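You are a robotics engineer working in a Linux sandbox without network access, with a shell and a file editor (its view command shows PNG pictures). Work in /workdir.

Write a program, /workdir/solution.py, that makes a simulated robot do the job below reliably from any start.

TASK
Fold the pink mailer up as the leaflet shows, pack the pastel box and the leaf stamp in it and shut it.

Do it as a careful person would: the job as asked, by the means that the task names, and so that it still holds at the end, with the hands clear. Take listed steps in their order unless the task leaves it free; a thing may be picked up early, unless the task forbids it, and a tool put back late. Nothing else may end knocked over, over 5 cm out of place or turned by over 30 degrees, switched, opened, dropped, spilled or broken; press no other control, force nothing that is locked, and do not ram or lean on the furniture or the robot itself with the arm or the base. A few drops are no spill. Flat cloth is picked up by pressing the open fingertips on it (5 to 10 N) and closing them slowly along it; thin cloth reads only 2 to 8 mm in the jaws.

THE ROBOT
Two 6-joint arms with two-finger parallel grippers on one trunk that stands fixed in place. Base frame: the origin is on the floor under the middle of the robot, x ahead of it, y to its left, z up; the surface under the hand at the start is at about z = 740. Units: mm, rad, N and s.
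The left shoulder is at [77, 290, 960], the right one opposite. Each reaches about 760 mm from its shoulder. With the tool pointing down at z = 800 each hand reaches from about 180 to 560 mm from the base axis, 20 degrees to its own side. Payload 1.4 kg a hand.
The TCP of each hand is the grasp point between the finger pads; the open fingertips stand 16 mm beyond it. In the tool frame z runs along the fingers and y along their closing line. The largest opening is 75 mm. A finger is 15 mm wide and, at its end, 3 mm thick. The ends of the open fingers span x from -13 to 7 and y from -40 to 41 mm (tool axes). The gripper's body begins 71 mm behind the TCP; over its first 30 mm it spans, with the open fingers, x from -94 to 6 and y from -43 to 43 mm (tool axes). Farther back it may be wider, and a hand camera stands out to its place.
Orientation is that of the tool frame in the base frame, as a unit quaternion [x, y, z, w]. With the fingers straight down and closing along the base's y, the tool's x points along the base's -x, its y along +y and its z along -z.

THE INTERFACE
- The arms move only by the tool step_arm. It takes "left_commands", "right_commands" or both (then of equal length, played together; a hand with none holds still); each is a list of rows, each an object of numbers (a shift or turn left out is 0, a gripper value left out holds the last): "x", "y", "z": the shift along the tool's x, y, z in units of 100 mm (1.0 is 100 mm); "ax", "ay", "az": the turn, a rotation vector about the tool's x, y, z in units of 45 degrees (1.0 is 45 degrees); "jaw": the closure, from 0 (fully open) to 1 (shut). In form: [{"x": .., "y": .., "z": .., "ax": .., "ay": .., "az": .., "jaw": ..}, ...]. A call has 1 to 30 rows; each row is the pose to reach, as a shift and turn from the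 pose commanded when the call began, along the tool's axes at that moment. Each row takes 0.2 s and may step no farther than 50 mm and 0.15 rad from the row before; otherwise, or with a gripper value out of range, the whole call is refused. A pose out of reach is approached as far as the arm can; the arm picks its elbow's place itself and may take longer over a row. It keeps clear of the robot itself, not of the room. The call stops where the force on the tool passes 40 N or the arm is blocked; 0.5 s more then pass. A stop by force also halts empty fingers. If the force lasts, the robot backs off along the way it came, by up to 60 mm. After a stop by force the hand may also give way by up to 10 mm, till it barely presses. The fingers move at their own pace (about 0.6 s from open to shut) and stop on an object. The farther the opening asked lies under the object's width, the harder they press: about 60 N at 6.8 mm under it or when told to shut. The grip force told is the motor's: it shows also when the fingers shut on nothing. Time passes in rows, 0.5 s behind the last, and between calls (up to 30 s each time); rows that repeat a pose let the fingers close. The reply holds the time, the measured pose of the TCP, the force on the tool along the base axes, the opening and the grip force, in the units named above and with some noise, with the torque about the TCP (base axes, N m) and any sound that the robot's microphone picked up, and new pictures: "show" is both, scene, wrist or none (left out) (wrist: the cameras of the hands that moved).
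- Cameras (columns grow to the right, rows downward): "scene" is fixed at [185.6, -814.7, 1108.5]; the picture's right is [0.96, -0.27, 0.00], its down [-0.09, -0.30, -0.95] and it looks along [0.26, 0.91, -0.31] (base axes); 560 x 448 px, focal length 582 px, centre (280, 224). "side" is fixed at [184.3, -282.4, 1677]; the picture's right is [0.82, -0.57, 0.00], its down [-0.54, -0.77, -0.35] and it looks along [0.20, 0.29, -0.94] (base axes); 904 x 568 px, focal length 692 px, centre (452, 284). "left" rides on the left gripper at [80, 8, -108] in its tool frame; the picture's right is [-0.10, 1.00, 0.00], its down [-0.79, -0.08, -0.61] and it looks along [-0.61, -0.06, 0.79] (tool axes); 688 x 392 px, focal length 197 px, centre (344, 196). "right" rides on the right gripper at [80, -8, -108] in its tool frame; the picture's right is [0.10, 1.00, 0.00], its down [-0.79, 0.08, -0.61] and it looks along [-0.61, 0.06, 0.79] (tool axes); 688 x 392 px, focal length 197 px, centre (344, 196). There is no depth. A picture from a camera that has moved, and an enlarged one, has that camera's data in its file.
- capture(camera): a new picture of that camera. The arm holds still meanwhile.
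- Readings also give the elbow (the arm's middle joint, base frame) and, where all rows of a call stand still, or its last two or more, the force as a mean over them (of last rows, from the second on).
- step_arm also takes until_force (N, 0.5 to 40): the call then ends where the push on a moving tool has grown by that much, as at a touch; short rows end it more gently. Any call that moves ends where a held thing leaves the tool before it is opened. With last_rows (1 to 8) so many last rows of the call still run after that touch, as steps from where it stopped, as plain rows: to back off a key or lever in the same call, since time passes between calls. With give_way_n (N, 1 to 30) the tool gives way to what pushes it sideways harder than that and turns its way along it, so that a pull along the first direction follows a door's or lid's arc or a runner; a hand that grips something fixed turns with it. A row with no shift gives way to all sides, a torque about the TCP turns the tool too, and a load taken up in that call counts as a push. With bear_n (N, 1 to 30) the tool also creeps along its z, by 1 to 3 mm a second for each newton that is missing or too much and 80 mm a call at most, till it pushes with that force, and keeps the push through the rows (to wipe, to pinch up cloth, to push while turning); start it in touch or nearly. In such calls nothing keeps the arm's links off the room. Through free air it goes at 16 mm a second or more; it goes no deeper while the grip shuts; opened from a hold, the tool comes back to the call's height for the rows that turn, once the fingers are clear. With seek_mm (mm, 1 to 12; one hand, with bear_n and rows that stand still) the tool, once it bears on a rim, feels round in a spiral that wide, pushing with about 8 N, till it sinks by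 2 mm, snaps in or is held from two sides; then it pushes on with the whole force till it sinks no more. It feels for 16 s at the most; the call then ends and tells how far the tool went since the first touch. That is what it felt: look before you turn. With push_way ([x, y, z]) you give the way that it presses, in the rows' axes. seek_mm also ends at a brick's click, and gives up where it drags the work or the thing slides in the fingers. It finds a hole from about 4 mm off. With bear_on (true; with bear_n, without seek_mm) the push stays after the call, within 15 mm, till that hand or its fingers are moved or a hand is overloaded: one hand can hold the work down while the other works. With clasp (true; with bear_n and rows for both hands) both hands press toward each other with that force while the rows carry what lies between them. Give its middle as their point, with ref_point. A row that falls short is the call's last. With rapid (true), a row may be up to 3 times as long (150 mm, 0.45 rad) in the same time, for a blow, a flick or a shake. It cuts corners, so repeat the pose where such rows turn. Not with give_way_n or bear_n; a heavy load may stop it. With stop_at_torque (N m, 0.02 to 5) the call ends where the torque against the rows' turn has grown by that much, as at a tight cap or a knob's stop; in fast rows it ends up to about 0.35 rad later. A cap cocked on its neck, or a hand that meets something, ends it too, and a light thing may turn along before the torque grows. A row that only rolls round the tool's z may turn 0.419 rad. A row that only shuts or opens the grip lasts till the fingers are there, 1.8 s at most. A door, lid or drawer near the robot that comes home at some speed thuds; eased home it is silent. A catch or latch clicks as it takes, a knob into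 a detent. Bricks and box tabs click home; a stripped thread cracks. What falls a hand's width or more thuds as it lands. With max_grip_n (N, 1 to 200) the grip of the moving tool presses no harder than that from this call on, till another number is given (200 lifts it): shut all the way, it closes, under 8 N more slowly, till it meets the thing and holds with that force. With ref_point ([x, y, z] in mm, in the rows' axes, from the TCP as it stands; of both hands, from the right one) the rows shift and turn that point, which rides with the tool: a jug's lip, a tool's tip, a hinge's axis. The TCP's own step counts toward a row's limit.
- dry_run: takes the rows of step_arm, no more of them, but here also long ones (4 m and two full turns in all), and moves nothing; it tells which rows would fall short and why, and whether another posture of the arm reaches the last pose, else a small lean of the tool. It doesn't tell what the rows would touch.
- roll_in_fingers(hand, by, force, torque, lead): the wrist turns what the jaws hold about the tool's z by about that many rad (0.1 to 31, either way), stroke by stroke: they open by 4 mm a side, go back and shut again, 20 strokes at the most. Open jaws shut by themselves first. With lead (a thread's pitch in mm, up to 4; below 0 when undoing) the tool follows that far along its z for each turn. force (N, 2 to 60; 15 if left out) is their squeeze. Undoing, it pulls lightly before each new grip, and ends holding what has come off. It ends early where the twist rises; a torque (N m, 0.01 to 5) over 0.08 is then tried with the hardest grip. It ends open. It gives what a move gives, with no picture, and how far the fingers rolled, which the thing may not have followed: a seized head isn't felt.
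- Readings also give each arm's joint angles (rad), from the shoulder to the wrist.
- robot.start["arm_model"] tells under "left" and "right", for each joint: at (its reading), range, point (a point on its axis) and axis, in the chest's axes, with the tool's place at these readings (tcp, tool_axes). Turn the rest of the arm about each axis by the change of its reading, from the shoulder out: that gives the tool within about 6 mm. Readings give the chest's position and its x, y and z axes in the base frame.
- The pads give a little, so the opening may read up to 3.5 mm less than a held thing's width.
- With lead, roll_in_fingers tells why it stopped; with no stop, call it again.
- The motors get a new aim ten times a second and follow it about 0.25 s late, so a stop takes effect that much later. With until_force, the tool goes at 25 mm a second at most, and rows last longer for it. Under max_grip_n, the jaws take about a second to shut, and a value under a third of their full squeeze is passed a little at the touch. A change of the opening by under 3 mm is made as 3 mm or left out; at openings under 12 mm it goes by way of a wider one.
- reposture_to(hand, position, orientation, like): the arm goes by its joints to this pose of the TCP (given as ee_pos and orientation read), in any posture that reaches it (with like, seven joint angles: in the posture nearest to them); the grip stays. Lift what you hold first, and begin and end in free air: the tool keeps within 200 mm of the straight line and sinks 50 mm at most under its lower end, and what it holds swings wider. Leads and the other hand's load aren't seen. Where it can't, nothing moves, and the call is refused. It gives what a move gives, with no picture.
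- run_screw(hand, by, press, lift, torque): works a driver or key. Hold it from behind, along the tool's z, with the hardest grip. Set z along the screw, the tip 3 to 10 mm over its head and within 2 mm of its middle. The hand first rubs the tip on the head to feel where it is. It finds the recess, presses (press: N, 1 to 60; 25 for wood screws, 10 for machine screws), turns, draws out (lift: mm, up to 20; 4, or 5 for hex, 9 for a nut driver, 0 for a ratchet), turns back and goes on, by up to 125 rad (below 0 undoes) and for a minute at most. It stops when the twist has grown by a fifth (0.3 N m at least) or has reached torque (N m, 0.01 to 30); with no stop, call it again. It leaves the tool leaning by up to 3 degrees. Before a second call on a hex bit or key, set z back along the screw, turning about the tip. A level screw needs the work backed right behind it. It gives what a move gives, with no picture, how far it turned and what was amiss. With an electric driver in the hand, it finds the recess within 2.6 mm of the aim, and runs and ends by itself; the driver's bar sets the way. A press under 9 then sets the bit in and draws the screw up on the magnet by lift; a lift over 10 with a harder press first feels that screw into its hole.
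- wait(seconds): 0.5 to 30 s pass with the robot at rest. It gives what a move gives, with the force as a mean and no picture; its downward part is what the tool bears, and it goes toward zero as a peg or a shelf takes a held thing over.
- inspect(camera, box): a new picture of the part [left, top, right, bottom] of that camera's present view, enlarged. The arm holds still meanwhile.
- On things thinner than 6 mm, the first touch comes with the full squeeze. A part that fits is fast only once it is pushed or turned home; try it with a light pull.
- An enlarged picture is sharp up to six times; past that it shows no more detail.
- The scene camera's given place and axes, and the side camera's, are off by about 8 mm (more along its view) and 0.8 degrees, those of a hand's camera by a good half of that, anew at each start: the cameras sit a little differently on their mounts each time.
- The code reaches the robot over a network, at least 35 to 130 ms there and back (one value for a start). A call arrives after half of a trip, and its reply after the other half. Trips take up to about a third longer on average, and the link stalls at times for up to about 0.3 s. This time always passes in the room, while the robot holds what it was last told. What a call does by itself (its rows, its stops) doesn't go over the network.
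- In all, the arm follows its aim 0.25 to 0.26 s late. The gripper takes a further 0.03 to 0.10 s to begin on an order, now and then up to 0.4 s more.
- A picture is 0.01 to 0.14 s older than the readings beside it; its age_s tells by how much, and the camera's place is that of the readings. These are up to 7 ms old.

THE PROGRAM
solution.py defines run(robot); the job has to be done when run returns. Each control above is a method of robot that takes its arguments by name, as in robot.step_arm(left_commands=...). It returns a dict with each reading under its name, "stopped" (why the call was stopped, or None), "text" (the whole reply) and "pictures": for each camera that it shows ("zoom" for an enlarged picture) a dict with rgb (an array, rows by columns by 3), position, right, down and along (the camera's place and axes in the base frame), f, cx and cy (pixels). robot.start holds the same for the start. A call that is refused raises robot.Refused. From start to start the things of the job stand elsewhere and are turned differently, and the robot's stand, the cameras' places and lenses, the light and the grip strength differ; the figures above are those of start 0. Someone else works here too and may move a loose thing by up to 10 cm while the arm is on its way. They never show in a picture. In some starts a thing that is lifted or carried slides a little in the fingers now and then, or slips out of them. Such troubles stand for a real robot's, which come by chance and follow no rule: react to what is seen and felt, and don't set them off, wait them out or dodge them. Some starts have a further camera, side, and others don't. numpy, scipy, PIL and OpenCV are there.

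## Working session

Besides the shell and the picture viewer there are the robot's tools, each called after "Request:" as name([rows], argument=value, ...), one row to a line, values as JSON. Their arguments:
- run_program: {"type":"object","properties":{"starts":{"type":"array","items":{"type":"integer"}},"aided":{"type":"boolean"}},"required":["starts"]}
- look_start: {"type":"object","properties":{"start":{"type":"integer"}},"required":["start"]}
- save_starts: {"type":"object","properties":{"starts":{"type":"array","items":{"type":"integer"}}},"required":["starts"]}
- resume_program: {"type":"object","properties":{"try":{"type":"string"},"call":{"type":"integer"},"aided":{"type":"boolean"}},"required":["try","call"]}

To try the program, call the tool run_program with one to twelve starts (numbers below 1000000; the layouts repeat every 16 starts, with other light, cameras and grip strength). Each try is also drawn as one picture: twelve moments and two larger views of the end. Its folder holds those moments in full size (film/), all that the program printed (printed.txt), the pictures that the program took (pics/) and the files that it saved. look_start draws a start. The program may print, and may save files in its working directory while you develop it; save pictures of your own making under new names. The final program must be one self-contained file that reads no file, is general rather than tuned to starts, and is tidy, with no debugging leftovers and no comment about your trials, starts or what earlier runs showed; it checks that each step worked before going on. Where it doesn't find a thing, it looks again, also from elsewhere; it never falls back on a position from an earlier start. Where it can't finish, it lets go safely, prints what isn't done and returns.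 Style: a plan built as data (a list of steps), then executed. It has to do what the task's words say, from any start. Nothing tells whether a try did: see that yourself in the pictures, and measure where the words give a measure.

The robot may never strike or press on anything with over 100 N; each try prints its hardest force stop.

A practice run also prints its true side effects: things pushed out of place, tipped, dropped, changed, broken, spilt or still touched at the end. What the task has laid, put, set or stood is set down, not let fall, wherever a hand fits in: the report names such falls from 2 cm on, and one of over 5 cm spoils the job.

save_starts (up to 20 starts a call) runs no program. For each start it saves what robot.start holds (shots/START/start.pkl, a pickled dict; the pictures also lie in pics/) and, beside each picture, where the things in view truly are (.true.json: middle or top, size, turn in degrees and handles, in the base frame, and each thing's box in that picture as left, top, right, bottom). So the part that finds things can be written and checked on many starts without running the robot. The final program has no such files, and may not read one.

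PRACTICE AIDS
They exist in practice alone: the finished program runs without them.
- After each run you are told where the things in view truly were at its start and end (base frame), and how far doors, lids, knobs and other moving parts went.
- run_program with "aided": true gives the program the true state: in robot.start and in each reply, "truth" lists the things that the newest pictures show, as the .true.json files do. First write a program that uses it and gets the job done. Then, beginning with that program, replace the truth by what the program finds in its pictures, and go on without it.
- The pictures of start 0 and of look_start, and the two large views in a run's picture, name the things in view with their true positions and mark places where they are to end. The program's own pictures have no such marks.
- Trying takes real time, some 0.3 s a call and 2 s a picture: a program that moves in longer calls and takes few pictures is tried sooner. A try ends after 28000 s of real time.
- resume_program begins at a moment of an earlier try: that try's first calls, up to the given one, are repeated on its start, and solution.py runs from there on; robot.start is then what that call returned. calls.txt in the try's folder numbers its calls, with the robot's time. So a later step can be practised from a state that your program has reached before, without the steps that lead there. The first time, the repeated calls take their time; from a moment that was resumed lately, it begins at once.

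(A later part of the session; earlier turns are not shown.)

```bash
cd /workdir; awk '/STEP 14/{f=1} f' runs/077_start3/log.txt | cut -c1-200 | head -90
```

```text
[427]1160s STEP 14 pack the pastel box
[428]   hover_over 5  | L 154,288,70 m 0,0,0 f 0,0,0 w74.9
[429] FIND pastel box 515,293,90 err [-0.8  0.4] 0.5
[430]   hold_rim 4  | R 11,-83,76 m -1,0,0 f 0,0,0
[431]   hold_rim 5  | R 8,-85,62 m -4,-2,-5 f 0,-1,-15 F21
[432]   carry 4  | L 155,288,34 m -1,0,-1 f 0,0,1 w74.9
[437]   carry 6  | L 155,288,10 m -1,1,0 f 0,0,0 w65.0
[438]   carry 9 P514,293,749,91,0 | L 153,287,5 m -3,0,-5 f 0,0,2 w51.5
[439]   carry 15 P515,293,760,91,1 | L 152,288,15 m -4,1,-5 f 1,0,0 w51.5
[440]   carry 15 P318,200,769,92,0 | L -47,200,22 m -2,0,0 f 0,0,0 w51.5
[441]   carry 15 P319,199,839,92,1 | L -46,199,92 m -1,-1,2 f 0,0,-1 w51.5
[442]   carry 15 P326,14,835,92,1 | L -42,15,89 m -2,0,-1 f 0,0,0 w51.5
[443]   carry 15 P367,10,832,92,1 | L -1,9,86 m -1,1,-2 f 0,0,1 w51.5
[448]   carry 15 P366,9,763,91,1 T=70 | L -1,8,17 m -1,0,0 f 0,0,0 w51.5
[449]   carry 20 P364,10,753,91,1 | L -3,10,8 m -3,2,-5 f 0,1,1 w51.5
[450]   carry 22  | L 1,6,34 m 1,-2,1 f 0,0,-1 w56.6
[451]   carry 24 L=-29 T=78 | L 0,6,109 m 0,-2,1 f 0,0,0 w20.8
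[452]   pack 22  | L -45,150,127 m 0,0,2 f 0,0,-1 w20.8
[454]   let_go 7 P365,12,752,91,0 | R 9,-82,66 m -3,0,-1 f 0,-1,0
[455]   park 12 P328,-131,752,94,0 M332,-142,5,0 rt=88 ri=92 | R -30,-198,130 m 0,1,0 f 0,-1,2
[458] LOOK failed 25
[461] LOOK 329,-140,5 err [-2.9  2.  -0.2] L=-28+3 lfe=89-5 lbe=89-5 rfe=89-5 rw=94+4 rt=88+4 2s
[462]   packed 5  | L -33,12,119 m -3,12,4 f 1,-2,-2 w20.2
[463] FIND in pastel box 326,-130,94 err [-1.6  0.9] 0.0
[464]   packed 7  | L -40,169,135 m 0,-1,0 f 0,0,0 w20.2
[466]1243s STEP 15 draw the mailer to its workplace
[467]   grip_front 7  | L -53,44,41 m -1,0,-1 f 0,0,1 w25.0
[468]   grip_front 8  | L -52,43,42 m -1,-1,0 f 0,1,2 w2.6
[469]   drag_mailer 6 P356,12,752,90,0 M359,1,0,0 | L -9,187,41 m -2,1,-1 f 0,1,1 w2.6
[470]   let_go 4  | L -54,46,41 m -3,2,-1 f 0,0,0 w24.6
[475] LOOK 355,4,0 err [-2.7  2.   0.1] F=90-0 lfe=89-5 lbe=89-5 rfe=89-5 rw=94+5 rt=88+4 2s
[475]1269s STEP 15 pack the leaf stamp
[476]   hover_over 5  | R 52,-373,70 m -1,0,0 f 0,0,0 w74.9
[477] FIND leaf stamp 412,-368,1 err [0.9 0.4] 0.0
[478]   hold_rim 4  | L 9,82,74 m -3,-1,-1 f 0,1,0
[479]   hold_rim 5  | L 7,85,61 m -5,3,-6 f 0,1,-16 F20
[480]   carry 4  | R 56,-371,35 m -1,0,0 f 0,0,0 w74.9
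[481]   carry 6  | R 55,-371,10 m -1,1,0 f 0,0,1 w57.0
[482]   carry 9  | R 54,-370,8 m -2,1,-2 f -1,0,2 w43.2
[483]   carry 15 L411,-367,760,1,0 | R 53,-370,18 m -3,2,-2 f 0,0,1 w43.2
[484]   carry 15 L310,-198,765,90,0 | R -47,-201,22 m -2,-1,0 f 0,0,0 w43.2
[485]   carry 15 L313,-197,835,90,0 | R -46,-200,91 m -1,0,1 f 0,0,0 w43.2
[486]   carry 15 L315,-12,831,89,0 | R -42,-16,89 m -2,-1,-1 f 0,0,1 w43.2
[487]   carry 15 L356,-6,830,90,0 | R -2,-8,87 m -2,0,-1 f 0,0,0 w43.2
[492]   carry 15 L355,-6,776,90,0 | R -2,-8,35 m -2,0,0 f 0,0,0 w43.2
[493]   carry 20 L352,-8,770,90,0 | R -5,-10,28 m -5,-2,-3 f 0,0,-1 w43.2
[494]   carry 22  | R -1,-7,52 m -1,1,1 f 0,0,0 w49.3
[495]   carry 24  | R -1,-7,107 m -1,1,-1 f 0,0,0 w19.8
[496]   pack 22  | R -45,-150,126 m 0,0,1 f 0,0,0 w19.8
[498]   let_go 7  | L 8,82,65 m -4,0,-1 f 0,1,1
[499]   park 12 L333,97,765,88,30 P321,156,752,87,0 M324,146,-2,0 li=91 lt=88 L=-27 | L -24,199,132 m 1,-1,2 f 0,0,1
[502] LOOK failed 25
[505] LOOK 320,147,-2 err [-3.8  1.4 -0.2] lfe=89-5 lbe=89-5 lt=88+5 rfe=89-5 rw=93+5 rt=88+4 2s
[506]   packed 5  | L -30,-2,114 m 0,-2,-1 f 0,0,0 w21.1
[507] FIND in leaf stamp None
[508]   packed 7  | L -40,170,135 m 0,0,0 f 0,0,0 w21.1
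[510]1380s STEP 15 draw the mailer to its workplace
[511]   grip_front 7  | L -54,44,40 m -2,0,-2 f 0,1,1 w24.6
[512]   grip_front 8 M321,146,-1,0 | L -55,43,39 m -3,-1,-3 f 0,2,4 w2.6
[513]   drag_mailer 6 L373,-48,766,90,30 P358,10,753,90,0 M360,0,0,0 | L -12,-103,40 m -2,1,-2 f 0,0,0 w2.6
[514]   let_go 4  | L -52,43,41 m 0,-1,-1 f 0,0,0 w24.6
[519] LOOK 358,1,0 err [-2.7  2.  -0.5] F=90-1 lfe=89-4 lbe=89-5 lt=88+5 rfe=89-5 rw=93+6 rt=88+4 2s
[519]1406s STEP 15 pack the leaf stamp
[524] FIND leaf stamp 382,-74,170 err [  7.6 -25.5] 79.0
[527]   hover_over 5 L380,-49,773,83,32 P363,10,764,90,13 M363,-1,1,13 L=-36 T=99 | R 28,-71,74 m 5,5,4 f 0,0,-1 w74.9
[528] FIND leaf stamp None
[529]   park 12 L374,-49,765,91,30 P359,10,752,90,0 M361,-1,1,0 L=-30 | R -28,-199,128 m -2,1,-2 f 0,-1,2
[530]   park 12 T=76 | L -33,291,242 m 0,0,2 f 0,0,-1
[534] FIND leaf stamp 382,-71,2 err [  7.9 -22.3] -89.4
[537]   hover_over 5 L379,-49,772,85,32 P362,10,761,90,10 M362,-1,1,10 L=-34 T=105 | R 25,-69,73 m 2,3,3 f 0,0,-1 w74.9
[538] FIND leaf stamp None
[539]   park 12 L374,-49,765,91,30 P359,10,752,90,0 M361,-1,1,0 L=-30 | R -29,-200,128 m -2,0,-2 f 0,0,1
[540]   park 12 T=78 | L -32,291,242 m 1,1,2 f 0,-1,-1
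[544] FIND leaf stamp 381,-74,170 err [  7.1 -24.8] 78.8
[547]   hover_over 5 L380,-49,773,83,32 P363,10,763,90,13 M363,-1,1,13 L=-36 T=99 | R 26,-70,74 m 4,5,4 f 0,0,-1 w74.9
[548] FIND leaf stamp None
[549]   park 12 L374,-49,765,91,30 P359,10,752,90,0 M361,-1,1,0 L=-30 | R -28,-199,128 m -2,0,-2 f 0,-1,2
[550]   park 12 T=76 | L -33,290,241 m 0,0,1 f 0,0,0
[554] FIND leaf stamp 382,-71,2 err [  7.7 -22. ] -88.8
[557]   hover_over 5 L379,-49,772,85,31 P362,10,761,90,10 M362,-1,1,10 L=-34 T=106 | R 25,-69,73 m 2,3,3 f 0,0,-1 w74.9
[558] FIND leaf stamp None
[559]   park 12 L374,-49,765,91,30 P359,10,752,90,0 M361,-1,1,0 L=-30 | R -28,-200,129 m -1,0,-1 f 0,-1,2
[559] TROUBLE the leaf stamp is not to be made out
[566] LOOK 358,1,0 err [-2.6  1.7 -0.5] T=106-29 lfe=89-4 lbe=89-5 lt=88+5 rfe=89-5 rw=93+6 rt=88+4 1s
[567]   packed 5 T=77 | L -31,-1,115 m -1,-1,0 f 0,0,0 w18.6
[568] FIND in leaf stamp None
[569]   packed 7  | L -41,171,136 m -1,1,1 f 0,0,0 w18.6
[570]1503s STEP 15 pack the leaf stamp
[575] FIND leaf stamp 381,-72,-2 err [  7.2 -23. ] 87.4
[578]   hover_over 5 L379,-49,772,85,31 P362,10,761,90,10 M362,-1,1,10 L=-35 T=102 | R 26,-69,75 m 4,4,5 f 0,0,-1 w74.9
```

```bash
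cd /workdir; for p in 074 077; do for d in runs/${p}*; do echo "== $d"; awk '/STEP 14/{f=1} f' $d/log.txt | grep -E 'hold_rim|let_go 7|park 12 .*M[0-9]' | sed -E 's/  +/ /g; s/[a-zA-Z]+=-?[0-9]+ //g; s/[PL][0-9]+,[-0-9,]+ //g' | cut -c1-80 | head -12 | paste -sd' ' | sed 's/hold_rim/hr/g; s/let_go 7/lg/g' | cut -c1-700; done; done 2>/dev/null | grep -v '^$' | head -50
```

```text
== runs/074_start1
== runs/074_start11
[441] hr 4 | R 7,-90,60 m -5,-5,-7 f 1,0,-16 F20 [463] lg M358,10,3,0 | R 8,-86,65 m -4,0,-2 f 0,0,0 [474] hr 4 | L -15,127,6 m -27,42,-60 f 1,0,5 [490] hr 4 | L 8,90,61 m -4,4,-6 f 0,0,-16 F22 [510] lg M358,8,3,0 | L 8,86,65 m -4,1,-2 f 0,1,0 [519] hr 4 | L 8,90,60 m -4,5,-6 f 0,1,-15 F20 [528] lg | L 2,90,50 m -10,5,-16 f 0,2,3
== runs/074_start13
[422] hr 4 | R 8,-90,62 m -4,-5,-5 f 1,1,-16 F20 [444] lg M355,2,3,0 | R 9,-87,65 m -3,-1,-1 f 0,0,-1 [455] hr 4 | L -13,127,7 m -25,42,-59 f 1,0,5 [471] hr 4 | L 8,90,61 m -4,5,-6 f 0,-1,-17 F21 [494] lg M355,0,3,0 | L 8,87,64 m -4,2,-2 f 0,-1,-1 [503] hr 4 | L 8,91,60 m -4,5,-6 f 1,-1,-16 F21 [512] lg M355,-2,2,0 | L 2,90,52 m -10,4,-15 f 1,1,2
== runs/074_start14
== runs/074_start2
== runs/074_start4
== runs/074_start5
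[426] hr 4 | R 10,-89,63 m -2,-3,-3 f 0,0,-17 F21 [448] park 12 M405,-4,0,0 | L -22,199,130 m -1,-1,0 f 0,1,1 [449] lg | R 10,-86,65 m -2,0,-1 f 0,0,-1 [463] hr 4 | L 10,88,63 m -2,3,-3 f 0,0,-17 F22 [486] lg | L 10,86,67 m -2,0,0 f 0,0,-2 [495] hr 4 | L 9,90,62 m -3,5,-5 f 0,-1,-17 F22 [504] hr 4 M405,-6,0,0 | L 8,90,62 m -4,4,-4 f 0,-1,-17 F21 [513] hr 4 | L 8,90,62 m -4,5,-5 f 0,-1,-17 F22
== runs/074_start6
== runs/077_start0
[462] hr 4 | R 10,-83,77 m -2,0,1 f 0,0,-1 [463] hr 5 | R 8,-87,61 m -4,-4,-5 f 0,0,-16 F21 [486] lg | R 9,-82,66 m -3,0,-1 f 0,0,0 [497] hr 4 | L 10,82,73 m -2,0,-3 f 0,0,1 [498] hr 5 | L 9,86,62 m -3,3,-4 f 1,-1,-18 F21 [519] lg | L 10,82,65 m -2,0,-1 f 0,0,-1 [520] park 12 M325,154,-3,0 | L -13,201,131 m 2,0,1 f 0,0,-1 [541] hr 4 | L 11,83,73 m -1,0,-2 f 0,0,0 [542] hr 5 | L 9,86,62 m -3,3,-5 f 0,0,-17 F24 [552] lg | L 10,82,66 m -2,0,-1 f 0,0,-1 [553] park 12 M323,152,-3,0 | L -22,200,131 m 1,0,1 f 0,0,0
== runs/077_start1
== runs/077_start10
[438] hr 4 | R 10,-83,73 m -2,-1,-2 f 0,0,0 [439] hr 5 | R 9,-86,61 m -3,-3,-5 f 0,0,-16 F21 [462] lg | R 11,-82,66 m -1,1,0 f 0,-1,1 [463] park 12 M330,-139,4,0 | R -27,-200,129 m 0,0,-1 f 0,0,0 [489] hr 4 | L 11,83,75 m -1,1,-1 f 0,-1,-1 [490] hr 5 | L 10,86,62 m -2,4,-5 f 0,0,-16 F21 [510] lg M357,3,1,0 | L 12,83,66 m 0,0,0 f 0,0,0 [511] park 12 M316,145,-4,0 | L -25,199,131 m -1,-1,1 f 0,0,-1 [546] park 12 M356,2,0,0 | R -24,-200,130 m 1,0,0 f 0,0,-1 [556] park 12 M356,2,0,0 | R -25,-200,129 m 0,0,-1 f 0,-1,2 [566] park 12 M356,2,0,0 | R -24,-200,129 m 0,0,-1 f 0,0,2 [581] park 12 M367,30,15,0 | R -27,-200,126 m -2,0,-4 f 0,-1,2
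== runs/077_start12
[400] hr 4 | R 11,-82,73 m -1,0,-2 f 0,0,0 [401] hr 5 | R 11,-85,63 m -1,-3,-4 f 0,0,-16 F22 [424] lg | R 12,-82,66 m 0,1,-1 f 0,-1,0 [425] park 12 M326,-141,5,0 | R -25,-200,131 m 1,0,1 f 0,0,0 [448] hr 4 | L 10,84,74 m -2,1,-1 f 0,-1,-1 [449] hr 5 | L 10,88,62 m -2,5,-4 f 0,-1,-17 F22 [470] lg M351,-2,-1,0 | L 10,83,66 m -2,1,-1 f 0,0,-1 [471] park 12 M307,147,-2,25 | L -25,201,131 m 1,1,1 f 0,-1,-1 [519] park 12 M365,35,18,0 | R -27,-200,131 m 1,0,1 f 0,0,0 [522] park 12 M365,35,18,0 | L -23,200,130 m -1,0,0 f 0,0,0 [526] park 12 M413,-33,-22,0 | L -22,201,132 m 0,1,2 f 0,-1,-2 [560] park 12 M365,18,11,0 | L -25,200,129 m 0,0,-1 f 0,0,0
== runs/077_start14
== runs/077_start15
[435] hr 4 | R 9,-82,73 m -3,0,-2 f 0,-1,0 [436] hr 5 | R 7,-85,62 m -5,-3,-5 f 1,0,-16 F21 [456] lg M361,8,2,1 | R 9,-82,66 m -3,1,0 f 0,0,0 [457] park 12 M328,-136,5,0 | R -31,-199,130 m -1,0,0 f 0,0,1 [483] hr 4 | L 10,83,76 m -2,0,0 f 0,-1,-1 [484] hr 5 | L 10,86,62 m -2,4,-4 f 0,0,-16 F21 [507] lg M355,5,1,0 | L 11,83,66 m -1,1,-1 f 0,0,0 [508] park 12 M315,147,-2,0 | L -24,200,132 m 1,1,2 f 0,-1,-3 [538] park 12 M355,5,2,0 | R -27,-198,129 m -1,2,-1 f 0,-1,3 [548] park 12 M355,5,2,0 | R -27,-199,129 m -1,1,-1 f 0,-1,1 [558] park 12 M355,5,2,0 | R -27,-199,129 m 0,1,-1 f 0,-1,2 [568] park 12 M355,5,2,0 | R -27,-198,129 m 0,1,-1 f 0,-1,2
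== runs/077_start3
[430] hr 4 | R 11,-83,76 m -1,0,0 f 0,0,0 [431] hr 5 | R 8,-85,62 m -4,-2,-5 f 0,-1,-15 F21 [454] lg | R 9,-82,66 m -3,0,-1 f 0,-1,0 [455] park 12 M332,-142,5,0 | R -30,-198,130 m 0,1,0 f 0,-1,2 [478] hr 4 | L 9,82,74 m -3,-1,-1 f 0,1,0 [479] hr 5 | L 7,85,61 m -5,3,-6 f 0,1,-16 F20 [498] lg | L 8,82,65 m -4,0,-1 f 0,1,1 [499] park 12 M324,146,-2,0 | L -24,199,132 m 1,-1,2 f 0,0,1 [529] park 12 M361,-1,1,0 | R -28,-199,128 m -2,1,-2 f 0,-1,2 [539] park 12 M361,-1,1,0 | R -29,-200,128 m -2,0,-2 f 0,0,1 [549] park 12 M361,-1,1,0 | R -28,-199,128 m -2,0,-2 f 0,-1,2 [559] park 12 M361,-1,1,0 | R -28,-200,129 m -1,0,-1 f 0,-1,2
== runs/077_start4
== runs/077_start5
[422] hr 4 | R 11,-82,75 m -1,0,-1 f 0,0,0 [423] hr 5 | R 12,-86,63 m 0,-3,-4 f 0,0,-16 F21 [446] lg | R 13,-83,67 m 1,0,0 f 0,0,0 [447] park 12 M371,-146,4,0 | R -30,-199,130 m 0,0,0 f 0,0,0 [473] hr 4 | L 11,81,75 m -1,-1,-1 f 0,1,1 [474] hr 5 | L 11,85,63 m -1,3,-4 f 0,0,-16 F22 [497] lg | L 11,81,67 m -1,-1,0 f 0,1,0 [498] park 12 M371,136,-6,0 | L -23,198,131 m 1,-3,1 f 0,1,1 [519] hr 4 | L 11,81,74 m -1,-1,-1 f 0,1,0 [520] hr 5 | L 11,84,63 m -1,2,-3 f 0,1,-16 F21 [530] lg M408,-8,-1,0 | L 12,81,67 m 0,-2,1 f 0,1,0 [531] park 12 M368,136,-1,0 | L -23,198,132 m 1,-2,2 f 0,1,1
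== runs/077_start7
[418] hr 4 | R 12,-82,75 m 0,1,-1 f 0,0,0 [419] hr 5 | R 9,-86,62 m -3,-3,-5 f 1,0,-17 F21 [442] lg M379,-6,-2,1 | R 11,-82,66 m -1,0,0 f 0,0,-1 [443] park 12 M336,-148,2,0 | R -24,-199,131 m 2,1,1 f 0,0,0 [466] hr 4 | L 10,83,74 m -2,1,-1 f 1,-1,0 [467] hr 5 | L 8,87,59 m -4,4,-8 f 0,0,-16 F20 [490] lg M368,-10,-2,0 | L 10,84,64 m -2,1,-2 f 0,0,0 [491] park 12 M334,134,-4,0 | L -26,199,133 m 1,-1,3 f 0,0,-1 [521] park 12 M367,-9,-1,0 | R -27,-200,129 m -1,0,-1 f 0,0,-1 [531] park 12 M367,-9,-1,0 | R -27,-199,130 m -1,0,0 f 0,0,0 [541] park 12 M367,-9,-1,0 | R -26,-200,130 m 0,0,0 f 0,0,0 [551] park 12 M367,-9,-1,0 | R -26,-199,129 m 0,0,-1 f 0,0,0
== runs/077_start8
[425] hr 4 | R 11,-82,77 m -1,1,1 f 0,0,0 [426] hr 5 | R 11,-85,62 m -1,-3,-5 f 0,-1,-15 F22 [445] lg | R 12,-82,66 m 0,0,-1 f 0,-1,0 [446] park 12 M313,-145,-1,23 | R -29,-201,128 m -2,-1,-2 f 0,0,0 [454] park 12 M265,-225,6,49 | R -58,-241,197 m -1,-2,-3 f 0,-1,3 [459] park 12 M318,-155,6,49 | R -6,-172,254 m 1,-2,-6 f 0,0,2 [467] park 12 M320,-147,4,0 | R -29,-201,128 m -2,-1,-2 f 0,0,1
== runs/077_start9
[411] hr 4 | R 13,-82,76 m 1,0,0 f 0,0,0 [412] hr 5 | R 9,-84,60 m -3,-2,-6 f 0,-1,-15 F19 [435] lg | R 11,-82,65 m -1,1,-1 f 0,-1,1 [436] park 12 M326,-128,7,0 | R -30,-198,131 m 0,1,1 f 0,-1,1 [459] hr 4 | L 11,82,75 m -1,0,-1 f 0,0,0 [460] hr 5 | L 10,85,63 m -2,3,-3 f 0,0,-17 F22 [483] lg | L 12,82,66 m 0,0,-1 f -1,1,0 [484] park 12 M312,151,-2,0 | L -23,199,131 m 1,-1,1 f 0,0,1 [505] hr 4 | L 11,83,74 m -1,0,-1 f 0,0,0 [506] hr 5 | L 11,85,63 m -1,3,-3 f 0,0,-17 F21 [516] lg | L 11,83,66 m -1,0,-1 f 0,0,-1 [517] park 12 M311,155,1,0 | L -23,199,133 m 1,-1,3 f 0,0,-1
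```

```bash
cd /workdir; cat dev/a_geom.py; sed -n 1,110p dev/e_model.py
```

```text
import math
from contextlib import suppress
from dataclasses import astuple, dataclass, replace
from functools import partial

import cv2
import numpy as np
from scipy.optimize import least_squares
from scipy.spatial.transform import Rotation

# ----------------------------------------------------------------------------------------------
# Geometry (mm; angles in degrees unless they are joint angles)
# ----------------------------------------------------------------------------------------------
DEG = math.pi / 180
TABLE = 740.0
DOWN = np.diag([-1.0, 1.0, -1.0])
SIDE = {"left": 1, "right": -1}
OTHER = {"left": "right", "right": "left"}
UP, ZERO = np.array([0.0, 0.0, 1.0]), np.zeros(3)


def vec(*values):
    return np.array(values, float)


def unit(v):
    return v / (np.linalg.norm(v, axis=-1, keepdims=True) + 1e-12)


def rot(v):
    """Rotation matrix of a rotation vector (rad)."""
    return cv2.Rodrigues(np.asarray(v, float))[0]


def rotvec(R):
    return Rotation.from_matrix(R).as_rotvec()


def rx(a):
    c, s = math.cos(a), math.sin(a)
    return np.array([[1, 0, 0], [0, c, -s], [0, s, c]])


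def ry(a):
    c, s = math.cos(a), math.sin(a)
    return np.array([[c, 0, s], [0, 1, 0], [-s, 0, c]])


def rz(a):
    c, s = math.cos(a), math.sin(a)
    return np.array([[c, -s, 0], [s, c, 0], [0, 0, 1]])


def attitude(roll=0.0, ahead=0.0, left=0.0):
    """Tool axes: fingers down, their flared side turned `roll` to the left of straight ahead,
    then tilted so that the tips point `ahead` degrees forward and `left` degrees to the left."""
    return rot(vec(left, -ahead, 0) * DEG) @ rz(roll * DEG) @ DOWN


def table_of(keys, *columns):
    """A function that reads each column at a key, in between its rows too."""
    return lambda key: [float(np.interp(key, keys, column)) for column in columns]


class Trouble(Exception):
    """A step cannot be finished."""


# ----------------------------------------------------------------------------------------------
# The mailer as hinged panels
# ----------------------------------------------------------------------------------------------
def mirrored(half):
    return half + [(u, -v) for u, v in half[::-1]]


def list_panels():
    """Name: (parent, a point of the hinge, the way out from it, outline), all as on the flat blank."""
    panels = {
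        "floor": (None, (0, 0), (1, 0), mirrored([(-51.6, 88.3), (51.6, 88.3)])),
        "front": ("floor", (-51.6, 0), (-1, 0), mirrored(
            [(-102, 2.5), (-107.2, 9.5), (-112.5, 11), (-112.5, 85.6), (-51.6, 85.6)])),
        "back": ("floor", (51.6, 0), (1, 0), mirrored([(51.6, 85.6), (112.4, 85.6)])),
        "lid": ("back", (112.4, 0), (1, 0), mirrored([(112.4, 78), (212.2, 78)])),
        "tuck": ("lid", (212.2, 0), (1, 0), mirrored(
            [(212.2, 73), (245, 73), (253.5, 71.3), (260.7, 66.5), (265.5, 59.4), (267.2, 51)]))}
    ear = [(54.8, 85), (54.8, 130), (58, 133), (95, 133), (109, 108), (110.7, 85)]
    for hand, s in SIDE.items():
        for name, parent, v, outline in (
                ("front ear", "front", 85, [(-u, v) for u, v in ear]),
                ("back ear", "back", 85, ear),
                ("wing", "lid", 77, [(115, 77), (116.5, 88), (122, 100), (131, 110), (143, 120),
                                     (157.5, 129.5), (188, 129.5), (206, 77)]),
                ("outer wall", "floor", 88.3, [(-53, 88.3), (-53, 149.3), (53, 149.3), (53, 88.3)]),
                ("wall top", hand + " outer wall", 149.3, [(-49, 149.3), (-49, 156.1), (49, 156.1), (49, 149.3)]),
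                ("inner wall", hand + " wall top", 156.1, [(-49, 156.1), (-46, 215.7), (-9.5, 215.7), (-8, 218.5),
                                                           (8, 218.5), (9.5, 215.7), (46, 215.7), (49, 156.1)])):
            panels[f"{hand} {name}"] = (parent, (np.mean(outline, 0)[0], s * v), (0, s),
                                        [(u, s * v) for u, v in outline])
    return {name: (*panel[:3], np.array(panel[3], float)) for name, panel in panels.items()}


PANELS = list_panels()
PANEL_EDGES = {name: along_edges(panel[3], 5.0) for name, panel in PANELS.items()}


def on_panel(name, uv):
    """Which of these points of the flat blank belong to a panel."""
    outline = PANELS[name][3]
    a, b = outline - uv[:, None], np.roll(outline, -1, 0) - uv[:, None]
    return np.abs(np.arctan2(a[..., 0] * b[..., 1] - a[..., 1] * b[..., 0], (a * b).sum(-1)).sum(1)) > 3


def cut_edges(name):
    """Points, directions and outward normals of a panel's edges that are cut across the flutes."""
    points, ways = PANEL_EDGES[name]
    out = ways @ [[0, -1], [1, 0]]
    out[on_panel(name, points + out)] *= -1
    free = (np.abs(ways[:, 1]) > 0.6) & ~np.any([on_panel(other, points + 4 * out) for other in PANELS
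                                                 if name == PANELS[other][0] or other == PANELS[name][0]], 0)
    return points[free], ways[free], out[free]


PANEL_CUTS = {name: cut_edges(name) for name in PANELS}
CUT_COUNT = sum(len(points) for points, _, _ in PANEL_CUTS.values())


class Mailer:
    """Where the mailer stands (x, y, turn) and how far each panel is folded."""

    def __init__(self, pose, folds=None):
        self.pose = np.array(pose, float)
        self.folds = {name: 0.0 for name in PANELS if name != "floor"} | (folds or {})
        self.origin, self.axes = placed(self.pose)
        self.frames = {"floor": (self.origin, self.axes)}

    def folded(self, folds):
        return Mailer(self.pose, self.folds | folds)

    def frame(self, name):
        """Shift and turn that take a point of the flat blank to where its panel has it now."""
        if name not in self.frames:
            parent, hinge, out, _ = PANELS[name]
            shift, axes = self.frame(parent)
            pivot, turn = vec(*hinge, CARD / 2), rot(vec(out[1], -out[0], 0) * self.folds[name] * DEG)
            self.frames[name] = shift + axes @ (pivot - turn @ pivot), axes @ turn
        return self.frames[name]

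    def at(self, u, v, z, panel="floor"):
        shift, axes = self.frame(panel)
        return shift + axes @ vec(u, v, z)

    def way(self, u, v, z, panel="floor"):
        return self.frame(panel)[1] @ vec(u, v, z)

    def local(self, point):
        return (point - self.origin) @ self.axes

    def turned(self, roll=0.0, ahead=0.0, left=0.0):
        return self.axes @ attitude(roll, ahead, left)

    def slabs(self):
        return [(*self.frame(name), panel[3], CARD) for name, panel in PANELS.items()]

    def lay(self, edges, z):
        """Edges of the flat blank (points and directions, by panel), as they stand now."""
        rows = [(shift + z * axes[:, 2] + points @ axes[:, :2].T, *[way @ axes[:, :2].T for way in ways])
                for name, (points, *ways) in edges.items() for shift, axes in [self.frame(name)]]
        return [np.concatenate(column) for column in zip(*rows)]

    def edges(self):
        """Points and directions: first the middles of the cut edges, then the rims of both faces."""
        return [np.concatenate(column) for column in zip(
            self.lay(PANEL_CUTS, CARD / 2), self.lay(PANEL_EDGES, 0.3), self.lay(PANEL_EDGES, CARD - 0.3))]

    def cuts_seen(self, eye):
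        """The numbers of the points on cut edges that face an eye and that no panel hides from it."""
        X, _, out = self.lay(PANEL_CUTS, CARD / 2)
        index = np.flatnonzero((unit(eye - X) * out).sum(1) > 0.35)
```

```bash
cd /workdir; for s in 0 5 9; do echo == $s; awk '/STEP 16/{f=1} f' runs/077_start$s/log.txt | grep -E 'shut_lid|LOOK|STEP|park.*M[0-9]|TROUBLE' | sed -E 's/  +/ /g; s/[PL][0-9]{3},[-0-9,]+ //g' | cut -c1-130 | head -28; done; grep -B14 -A3 'passed its limit' runs/077_start0/log.txt | head -24 | cut -c1-130
```

```text
== 0
[531]1392s STEP 16 draw the mailer to its workplace
[540] LOOK 358,2,0 err [ 3.3 -5.4 0.4] F=90-0 lfe=89-4 lt=88+3 rfe=89-5 rbe=89-6 rw=92+3 2s
[540]1419s STEP 16 shut the lid
[543] shut_lid 19 | R 110,-37,178 m 0,-2,-2 f -1,0,2 w74.5
[544] shut_lid 20 | R 110,-35,119 m 0,0,1 f 0,0,0 w74.5
[545] shut_lid 21 L=14 | R 32,27,134 m -4,-8,-3 f -1,1,0 w74.5
[546] shut_lid 23 L=46 | R -8,33,119 m -5,-2,0 f -1,0,-2 w45.8
[547] shut_lid 24 T=121 | R 0,32,117 m 1,-3,0 f 2,1,-2 w30.4
[548] shut_lid 25 L=60 | R -10,32,98 m 9,-3,9 f 1,1,-3 w33.9
[549] shut_lid 26 L=91 T=88 | R -22,33,61 m 1,-2,-5 f -2,-1,-3 w54.9
[550] shut_lid 27 | R -39,-149,133 m 1,1,2 f 1,0,-2 w54.9
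[553] park 12 M323,152,-3,0 lt=88 li=92 L=82 rw=89 T=97 | L -22,200,131 m 1,0,1 f 0,0,0
[556] LOOK failed 25
[559] LOOK 326,146,-3 err [ 3.2 -5.9 0.1] L=82+9 T=97-9 lfe=89-4 lt=88+4 rfe=89-5 rbe=89-7 rw=89+6 2s
== 5
[509]1384s STEP 16 draw the mailer to its workplace
[518] LOOK 417,1,0 err [9.9 6.7 1.3] F=91+0 rfe=89-4 rw=96+3 rt=90-13 ri=90+4 3s
[518]1410s STEP 16 shut the lid
[521] shut_lid 19 | R 109,-36,180 m 0,-1,0 f 0,0,0 w75.0
[522] shut_lid 20 | R 109,-35,120 m 0,0,1 f 0,0,0 w75.0
[523] shut_lid 21 L=15 | R 30,30,135 m -4,-5,-2 f -1,1,0 w75.0
[524] shut_lid 23 L=47 | R -9,35,117 m -4,0,-1 f -1,0,-2 w45.8
[525] shut_lid 24 L=44 T=123 | R 0,33,117 m 2,-2,1 f 2,0,-3 w30.2
[526] shut_lid 25 L=57 T=127 | R -8,34,102 m 12,0,14 f 1,1,-3 w33.7
[527] shut_lid 26 L=91 T=88 | R -22,34,62 m 2,-1,-3 f -1,0,-5 w54.1
[528] shut_lid 27 | R -39,-150,133 m 2,0,3 f 0,0,-1 w54.0
[531] park 12 M368,136,-1,0 li=92 lt=88 L=81 T=97 rw=93 | L -23,198,132 m 1,-2,2 f 0,1,1
[534] LOOK failed 25
[537] LOOK 374,142,0 err [6.2 5.8 1.2] L=81+1 T=97-7 lt=88+3 rfe=89-4 rw=93+6 rt=90-13 ri=90+4 2s
[537]1487s STEP 16 draw the mailer to its workplace
[539] TROUBLE the front wall is not in the fingers
[549] LOOK 404,98,-2 err [7.9 7.4 0.9] F=90-0 lt=95-4 li=84+4 rfe=89-4 rw=93+6 rt=89-13 ri=90+4 2s
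[549]1512s STEP 16 draw the mailer to its workplace
[554] park 12 M422,-28,-1,0 L=88 T=91 | L -26,198,128 m -1,-2,-2 f 0,1,2
[558] LOOK 432,-22,0 err [9.8 5.8 0.7] F=89-0 lt=95-4 li=84+5 rfe=89-4 rw=93+6 rt=89-13 ri=90+4 2s
[558]1541s STEP 16 draw the mailer to its workplace
[563] park 12 M418,-25,-4,0 | L -26,198,129 m -1,-2,-1 f 0,1,1
[566] LOOK 428,-19,-3 err [10.1 6.3 1.5] F=89-1 L=92-5 lt=94-3 li=85+4 rfe=89-4 rw=93+6 ro=90-5 rt=89-13 ri=90+4 2s
[566]1564s STEP 16 shut the lid
[569] shut_lid 19 | R -26,-36,136 m 0,-1,-2 f -1,0,1 w74.8
[570] shut_lid 20 | R -26,-35,74 m 0,0,-1 f 0,0,0 w74.8
[571] shut_lid 21 | R 21,32,131 m -12,-3,-5 f 0,0,0 w74.8
[572] shut_lid 23 | R -20,32,107 m -14,-4,-10 f 0,0,0 w43.0
== 9
[495]1398s STEP 16 draw the mailer to its workplace
[504] LOOK 357,1,0 err [ 3.5 -10.1 -0.7] F=90-0 lfe=89-5 lt=88+5 rfe=89-5 rbe=89-5 rw=95+5 rt=88+4 2s
[504]1428s STEP 16 shut the lid
[507] shut_lid 19 | R 107,-34,180 m -1,1,-1 f 0,0,0 w75.0
[508] shut_lid 20 | R 109,-34,121 m 1,1,2 f 0,0,0 w75.0
[509] shut_lid 21 L=17 | R 29,29,134 m -5,-6,-3 f -1,1,-1 w75.0
[510] shut_lid 23 L=48 | R -12,33,117 m -7,-2,-1 f 0,0,-2 w46.9
[511] shut_lid 24 T=119 | R -4,31,114 m -1,-4,-1 f 3,1,-2 w28.6
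[512] shut_lid 25 L=63 T=120 | R -12,32,95 m 8,-3,7 f 2,1,-3 w32.8
[513] shut_lid 26 L=91 T=88 | R -24,33,60 m 1,-2,-4 f -1,0,-4 w53.7
[514] shut_lid 27 | R -40,-150,131 m 1,0,1 f 0,0,0 w53.6
[517] park 12 M311,155,1,0 rw=91 li=92 lt=87 | L -23,199,133 m 1,-1,3 f 0,0,-1
[520] LOOK 317,145,0 err [ 6.4 -10.2 -0.9] L=91-10 T=89+16 lfe=89-5 lw=96+4 lt=87+5 li=92-3 rfe=89-5 rbe=89-5 rw=91+9 rt=87+4 3s
[520]1498s STEP 16 draw the mailer to its workplace
[528] LOOK 374,-21,-1 err [ 2.7 -10.4 -1.4] F=89-1 L=92-6 T=88+17 lfe=89-5 lw=96+4 lt=87+5 li=92-3 rfe=89-5 rbe=90-5 rw=91+9 rt=87
[528]1525s STEP 16 draw the mailer to its workplace
[533] park 12 M372,-14,-1,0 | L -26,199,128 m -1,-1,-2 f 0,0,0
[536] LOOK 375,-24,-2 err [ 2.6 -10. -1. ] F=89-1 L=92-6 T=88+17 lfe=89-5 lw=96+4 lt=87+5 li=92-3 rfe=89-5 rbe=90-5 rw=91+9 rt=87+
[536]1547s STEP 16 draw the mailer to its workplace
[541] park 12 M367,-9,-3,0 | L -25,199,128 m 0,-1,-2 f 0,1,1
[544] LOOK 370,-19,-4 err [ 3.1 -9.7 -0.6] F=89-1 L=92-6 T=88+17 lfe=89-5 lw=96+4 lt=87+5 li=92-4 rfe=89-5 rbe=90-6 rw=91+10 rt=87
[544]1568s STEP 16 shut the lid
[547] shut_lid 19 | R -28,-36,136 m -1,-1,-1 f 0,0,-1 w75.0
[548] shut_lid 20 | R -29,-35,74 m -1,0,-1 f 1,0,-2 w75.0
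[549] shut_lid 21 | R 19,32,132 m -10,-3,-3 f 0,0,1 w75.0
[550] shut_lid 23 | R -20,32,105 m -12,-4,-11 f 0,0,0 w39.3
[551] shut_lid 24 | R -2,30,110 m 4,-5,-3 f 0,0,0 w30.3
[552] shut_lid 25 | R -22,29,85 m 1,-6,0 f 0,1,-2 w33.0
[205]   raise_front 16 M357,6,1,0 | L -62,54,5 m -2,6,-13 f 1,0,-13
[207]   raise_front 19 M366,4,0,0 | L -42,49,7 m 0,1,-1 f -1,0,2 w74.5
[211] LOOK 369,-1,0 err [ 3.  -4.6 -0.1] F=5-1 1s
[211]401s STEP 2 raise the front wall
[212]   raise_front 9  | L -45,49,8 m -2,1,-1 f 0,0,-1 w74.9
[217]   raise_front 12  | L -47,47,2 m -3,-1,-1 f 0,0,-10 w74.5
[218]   raise_front 13  | L -53,48,1 m -6,0,-1 f 2,0,-12 w61.9
[219]   raise_front 14 F=32 | L -54,49,4 m -8,0,1 f 1,0,-16 w57.4 F17
[220]   raise_front 16 F=56 | L -51,50,5 m -6,1,3 f 1,0,-17 w56.0 F18
[222]   raise_front 19 F=29 | L -42,49,7 m 0,1,-1 f 0,0,1 w74.9
[227]   raise_front 12  | L -48,51,1 m -4,3,-1 f 0,0,-9 w74.5
[228]   raise_front 13 M364,3,0,0 F=34 | L -56,51,1 m -2,3,-1 f 0,-1,-11 w48.3
[229]   raise_front 14 F=94 | L -55,51,3 m 5,3,-6 f -1,-1,-13 w14.3
[230]   raise_front 16 M383,18,8,9 lo=9 lfe=-11 F=120 lbe=8 | L -38,58,8 m 8,10,2 f 4,-4,-8 w6.6 F25
[232] TEXT stopped in row 2 (left hand): the force on the tool passed its limit at 40 N (the readings are from after the stop); th
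[232]   raise_front 19 M382,18,8,0 lo=1 lfe=-0 F=85 lbe=1 | L -39,59,9 m 24,11,16 f -62,-22,-153 w44.8
[232] TROUBLE stopped in row 2 (left hand): the force on the tool passed its limit at 40 N (the readings are from after the stop);
[234]   park 12 M377,17,4,0 F=69 | L -26,200,130 m 0,0,0 f 0,0,1
[240] LOOK 380,13,3 err [ 3.1 -4.3 -0.7] F=69-1 1s
[240]457s STEP 3 draw the mailer to its workplace
```

```bash
cd /workdir; sed -n 110,185p dev/e_model.py; cat dev/f_things.py
```

```text
        index = np.flatnonzero((unit(eye - X) * out).sum(1) > 0.35)
        for name in PANELS:
            shift, axes = self.frame(name)
            a, b = ((p - shift) @ axes - CARD / 2 * UP for p in (X[index] + out[index], eye))
            crossing = a + (b - a) * (a[:, 2] / (a[:, 2] - b[2] + 1e-9))[:, None]
            index = index[~((a[:, 2] * b[2] < -1) & on_panel(name, crossing[:, :2]))]
        return index


def between(hinge, low, high, step=10):
    return [{hinge: angle} for angle in range(low, high + 1, step)]


def hangs_on(name, hinges):
    return name is not None and (name in hinges or hangs_on(PANELS[name][0], hinges))


def search_pose(pictures, box, loose, reach):
    """The pose within `reach` at which most of the panels that don't hang on a `loose` hinge are
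    seen as pink."""
    points = np.concatenate([
        [box.local(box.at(*(0.9 * point + 0.1 * PANELS[name][3].mean(0)), CARD / 2, name)) for point in points[::3]]
        for name, (points, _) in PANEL_EDGES.items() if not hangs_on(name, loose)])
    best = box.pose
    for span, turn, count in ((reach, min(reach / 2, 36), 21), (reach / 7, 4, 9)):
        steps = np.linspace(-1, 1, count)
        shifts = np.stack(np.meshgrid(steps, steps, [0.0]), -1).reshape(-1, 3) * span
        scored = []
        for angle in best[2] + turn * steps[::2]:
            X = (points @ rz(angle * DEG).T + vec(*best[:2], TABLE))[None] + shifts[:, None]
            score = sum(sample(p.pink - 2 * p.green.astype(np.float32), np.clip(p.project(X), -9, 3000)).mean(1)
                        for p in pictures) / len(pictures)
            score -= 2e-4 * (np.linalg.norm(shifts[:, :2] + best[:2] - box.pose[:2], axis=1) + abs(angle - box.pose[2]))
            scored.append((score.max(), *(best[:2] + shifts[score.argmax(), :2]), angle))
        best = vec(*max(scored)[1:])
    return best


def mismatch(pictures, box):
    """How badly a state of the mailer fits the pictures; only differences count."""
    total = 0.0
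    for p in pictures:
        mask = p.cover(box) > 0
        pixel = (np.linalg.norm(box.origin - p.p) / p.f) ** 2
        total += pixel * (0.2 * mask.sum() + 0.8 * p.green[mask].sum() - 1.2 * p.pink[mask].sum())
        xy = np.clip(p.project(box.lay(PANEL_CUTS, CARD / 2)[0]), -9, 3000)[None]
        pale = cv2.dilate(p.pale, np.ones((3, 3))).clip(0, 0.7) - 0.2 * p.near_card
        total -= 30 * sample(pale, xy)[0, box.cuts_seen(p.p)].sum()
    return total / len(pictures)


def fit_mailer(pictures, box, choices, reach):
    """The mailer's state from pictures, starting from `box`. `choices` holds lists of folds, of
    each of which one is the case. Gives None unless the result fits well."""
    def refine(box, spreads):
        names = list(spreads)

        def make(x):
            return Mailer(x[:3], box.folds | dict(zip(names, x[3:])))
        x, agree = fit_outline(pictures, make, np.r_[box.pose, [box.folds[n] for n in names]],
                               np.r_[20, 20, 10, list(spreads.values())])
        return make(x), agree

    loose = {name for options in choices for name in options[0]}
    box = Mailer(search_pose(pictures, box, loose, reach), box.folds)
    for _ in range(2 if choices else 1):
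        for options in choices:
            box = min((box.folded(folds) for folds in [{}, *options]), key=lambda other: (
                mismatch(pictures, other) + 0.6 * sum(abs(other.folds[n] - box.folds[n]) for n in options[0])))
        box, agree = refine(box, {n: 6.0 if n in loose else 2.0 for n, angle in box.folds.items()
                                  if n in loose or hangs_on(n, {k for k, a in box.folds.items() if abs(a) > 5})})
    inside = [(p, cv2.erode(p.cover(box), np.ones((5, 5))) > 0) for p in pictures]
    pink, green = (sum(getattr(p, colour)[mask].sum() for p, mask in inside) for colour in ("pink", "green"))
    return box if agree > 60 and green < 0.05 * pink else None


# ----------------------------------------------------------------------------------------------
# The things to pack, and the free part of the table
# ----------------------------------------------------------------------------------------------
SIZES = {"pastel box": (96, 52, 18), "leaf stamp": (62, 44, 18)}


def rectangle(length, width):
    return np.array([(-1, -1), (-1, 1), (1, 1), (1, -1)]) * (length / 2, width / 2)


class Thing:
    """A block with its middle at (x, y), its length turned by `turn` and its foot at height z."""

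    def __init__(self, name, pose, z=TABLE):
        self.name, self.pose, self.z = name, np.array(pose, float), z
        self.length, self.width, self.height = SIZES[name]
        self.outline = rectangle(self.length, self.width)
        self.foot, self.axes = vec(*pose[:2], z), rz(pose[2] * DEG)

    def slabs(self):
        return [(self.foot, self.axes, self.outline, self.height)]

    def edges(self):
        points, ways = along_edges(self.outline, 3.0)
        X = [np.c_[points, np.full(len(points), z)] for z in (0, self.height)]
        X += [np.c_[self.outline, np.full(4, z)] for z in np.arange(3, self.height - 2, 3)]
        way = [np.c_[ways, np.zeros(len(ways))]] * 2 + [np.tile(UP, (4, 1))] * (len(X) - 2)
        return self.foot + np.concatenate(X) @ self.axes.T, np.concatenate(way) @ self.axes.T


def colours_of(name, picture):
    """Masks of the colours of a thing's top: all of them, and the one that marks it out."""
    a, b = picture.ab[..., 0], picture.ab[..., 1]
    bright = picture.light > 0.7 * np.median(picture.light[picture.ground]) if picture.ground.any() else a > 9
    if name == "leaf stamp":
        tan = (a > 0.04) & (a < 0.5) & (b > -0.56) & (b < -0.24) & (picture.light > 40)
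        return tan, (a < -0.15) & (b < -0.1) & ~picture.green | tan
    blue = (b > 0.22) & (picture.light > 30)
    return ~picture.ground & (bright | blue), blue


def find_thing(name, pictures, near=None, reach=0.0):
    """A thing lying on the table, anywhere or within `reach` of a point; None if it isn't seen."""
    length, width, height = SIZES[name]
    corner, size, step = (MAP_CORNER, MAP_SIZE, MAP_STEP) if near is None else (
        near[:2] - reach - 80, (int(reach + 80),) * 2, 2.0)
    found = []
    for picture in pictures:
        own, mark = colours_of(name, picture)
        own, mark, ground = (picture.from_above(m, corner, size, step, TABLE + height)
                             for m in (own, mark, picture.ground))
        window = (round(44 / step),) * 2
        votes = own * (cv2.blur(mark, (2 * window[0],) * 2) > 0.02) - ground
        hollow = cv2.dilate((cv2.blur(mark, window) > 0.05).astype(np.uint8), np.ones(window))
        score, cell, turn = best_match(np.where(hollow > 0, votes, np.minimum(votes, 0)), step,
                                       rectangle(length, width), np.arange(0, 180, 10), 16)
        thing = Thing(name, vec(*(corner + step * np.array(cell)), turn))
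        inside = picture.cover(thing) > 0
        if score > 0.55 and inside.any() and colours_of(name, picture)[0][inside].mean() > 0.4:
            found.append((score, thing))
    for _, thing in sorted(found, key=lambda match: -match[0]):
        pose, agree = fit_outline(pictures, partial(Thing, name), thing.pose, (20, 20, 20), card=False)
        if agree > 35:
            return Thing(name, pose)
    return None


def top_view(picture, thing, spare=-2):
    """The colours of a thing's top and of `spare` mm round it, in its own axes, 2 mm to a cell."""
    along, across = np.meshgrid(*(np.arange(-size / 2 - spare, size / 2 + spare + 1, 2.0)
                                  for size in (thing.length, thing.width)), indexing="ij")
    X = thing.foot + np.stack([along, across, np.full_like(along, thing.height)], -1) @ thing.axes.T
    colours = np.dstack([picture.ab, 0.4 * np.log(picture.light + 4)]).astype(np.float32)
    return sample(colours, np.clip(picture.project(X), -9, 3000))


def find_by_print(picture, near, face, reach=60):
    """The thing whose top looks like `face`, within `reach` of where `near` lies; None if it isn't
    seen. Unlike its colours, its print is the same in the mailer's pink shade."""
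    def match(turn):
        thing = Thing(near.name, (*near.pose[:2], turn), near.z)
        score = cv2.matchTemplate(top_view(picture, thing, reach - 2), face, cv2.TM_CCOEFF_NORMED)
        shift = 2 * vec(*np.unravel_index(score.argmax(), score.shape), reach / 2) - reach
        return score.max(), *(thing.foot + thing.axes @ shift)[:2], turn
    rough = max(map(match, range(0, 360, 8)))[3]
    score, *pose = max(map(match, range(rough - 6, rough + 7, 2)))
    return Thing(near.name, pose, near.z) if score > 0.6 else None


def footprint(shapes, margin=0.0):
    """The cells of the table's map under outlines, each given with its pose (x, y, turn)."""
    cells = np.zeros(MAP_SIZE, np.uint8)
    for outline, pose in shapes:
        corners = (outline @ rz(pose[2] * DEG)[:2, :2].T + pose[:2] - MAP_CORNER) / MAP_STEP
        cv2.fillPoly(cells, [np.int32(np.round(corners[:, ::-1]))], 1)
    return cv2.distanceTransform(1 - cells, cv2.DIST_L2, 3) * MAP_STEP <= margin


def free_table(pictures, shapes):
    """The cells that are seen as green top, or lie under the given outlines."""
    green = np.any([p.from_above(cv2.erode(p.green.astype(np.uint8), np.ones((3, 3))),
                                 MAP_CORNER, MAP_SIZE, MAP_STEP, TABLE) > 0.9 for p in pictures], 0)
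    green = cv2.morphologyEx(green.astype(np.uint8), cv2.MORPH_OPEN, np.ones((3, 3)))
    labels = cv2.connectedComponents(green | footprint(shapes, 14))[1]
    top = labels == np.bincount(labels[green > 0]).argmax()
    hull = np.zeros(MAP_SIZE, np.uint8)
    cv2.fillConvexPoly(hull, cv2.convexHull(cv2.findNonZero(green * top)), 1)
    return (cv2.morphologyEx(top.astype(np.uint8), cv2.MORPH_CLOSE, np.ones((7, 7))) & hull) > 0
```

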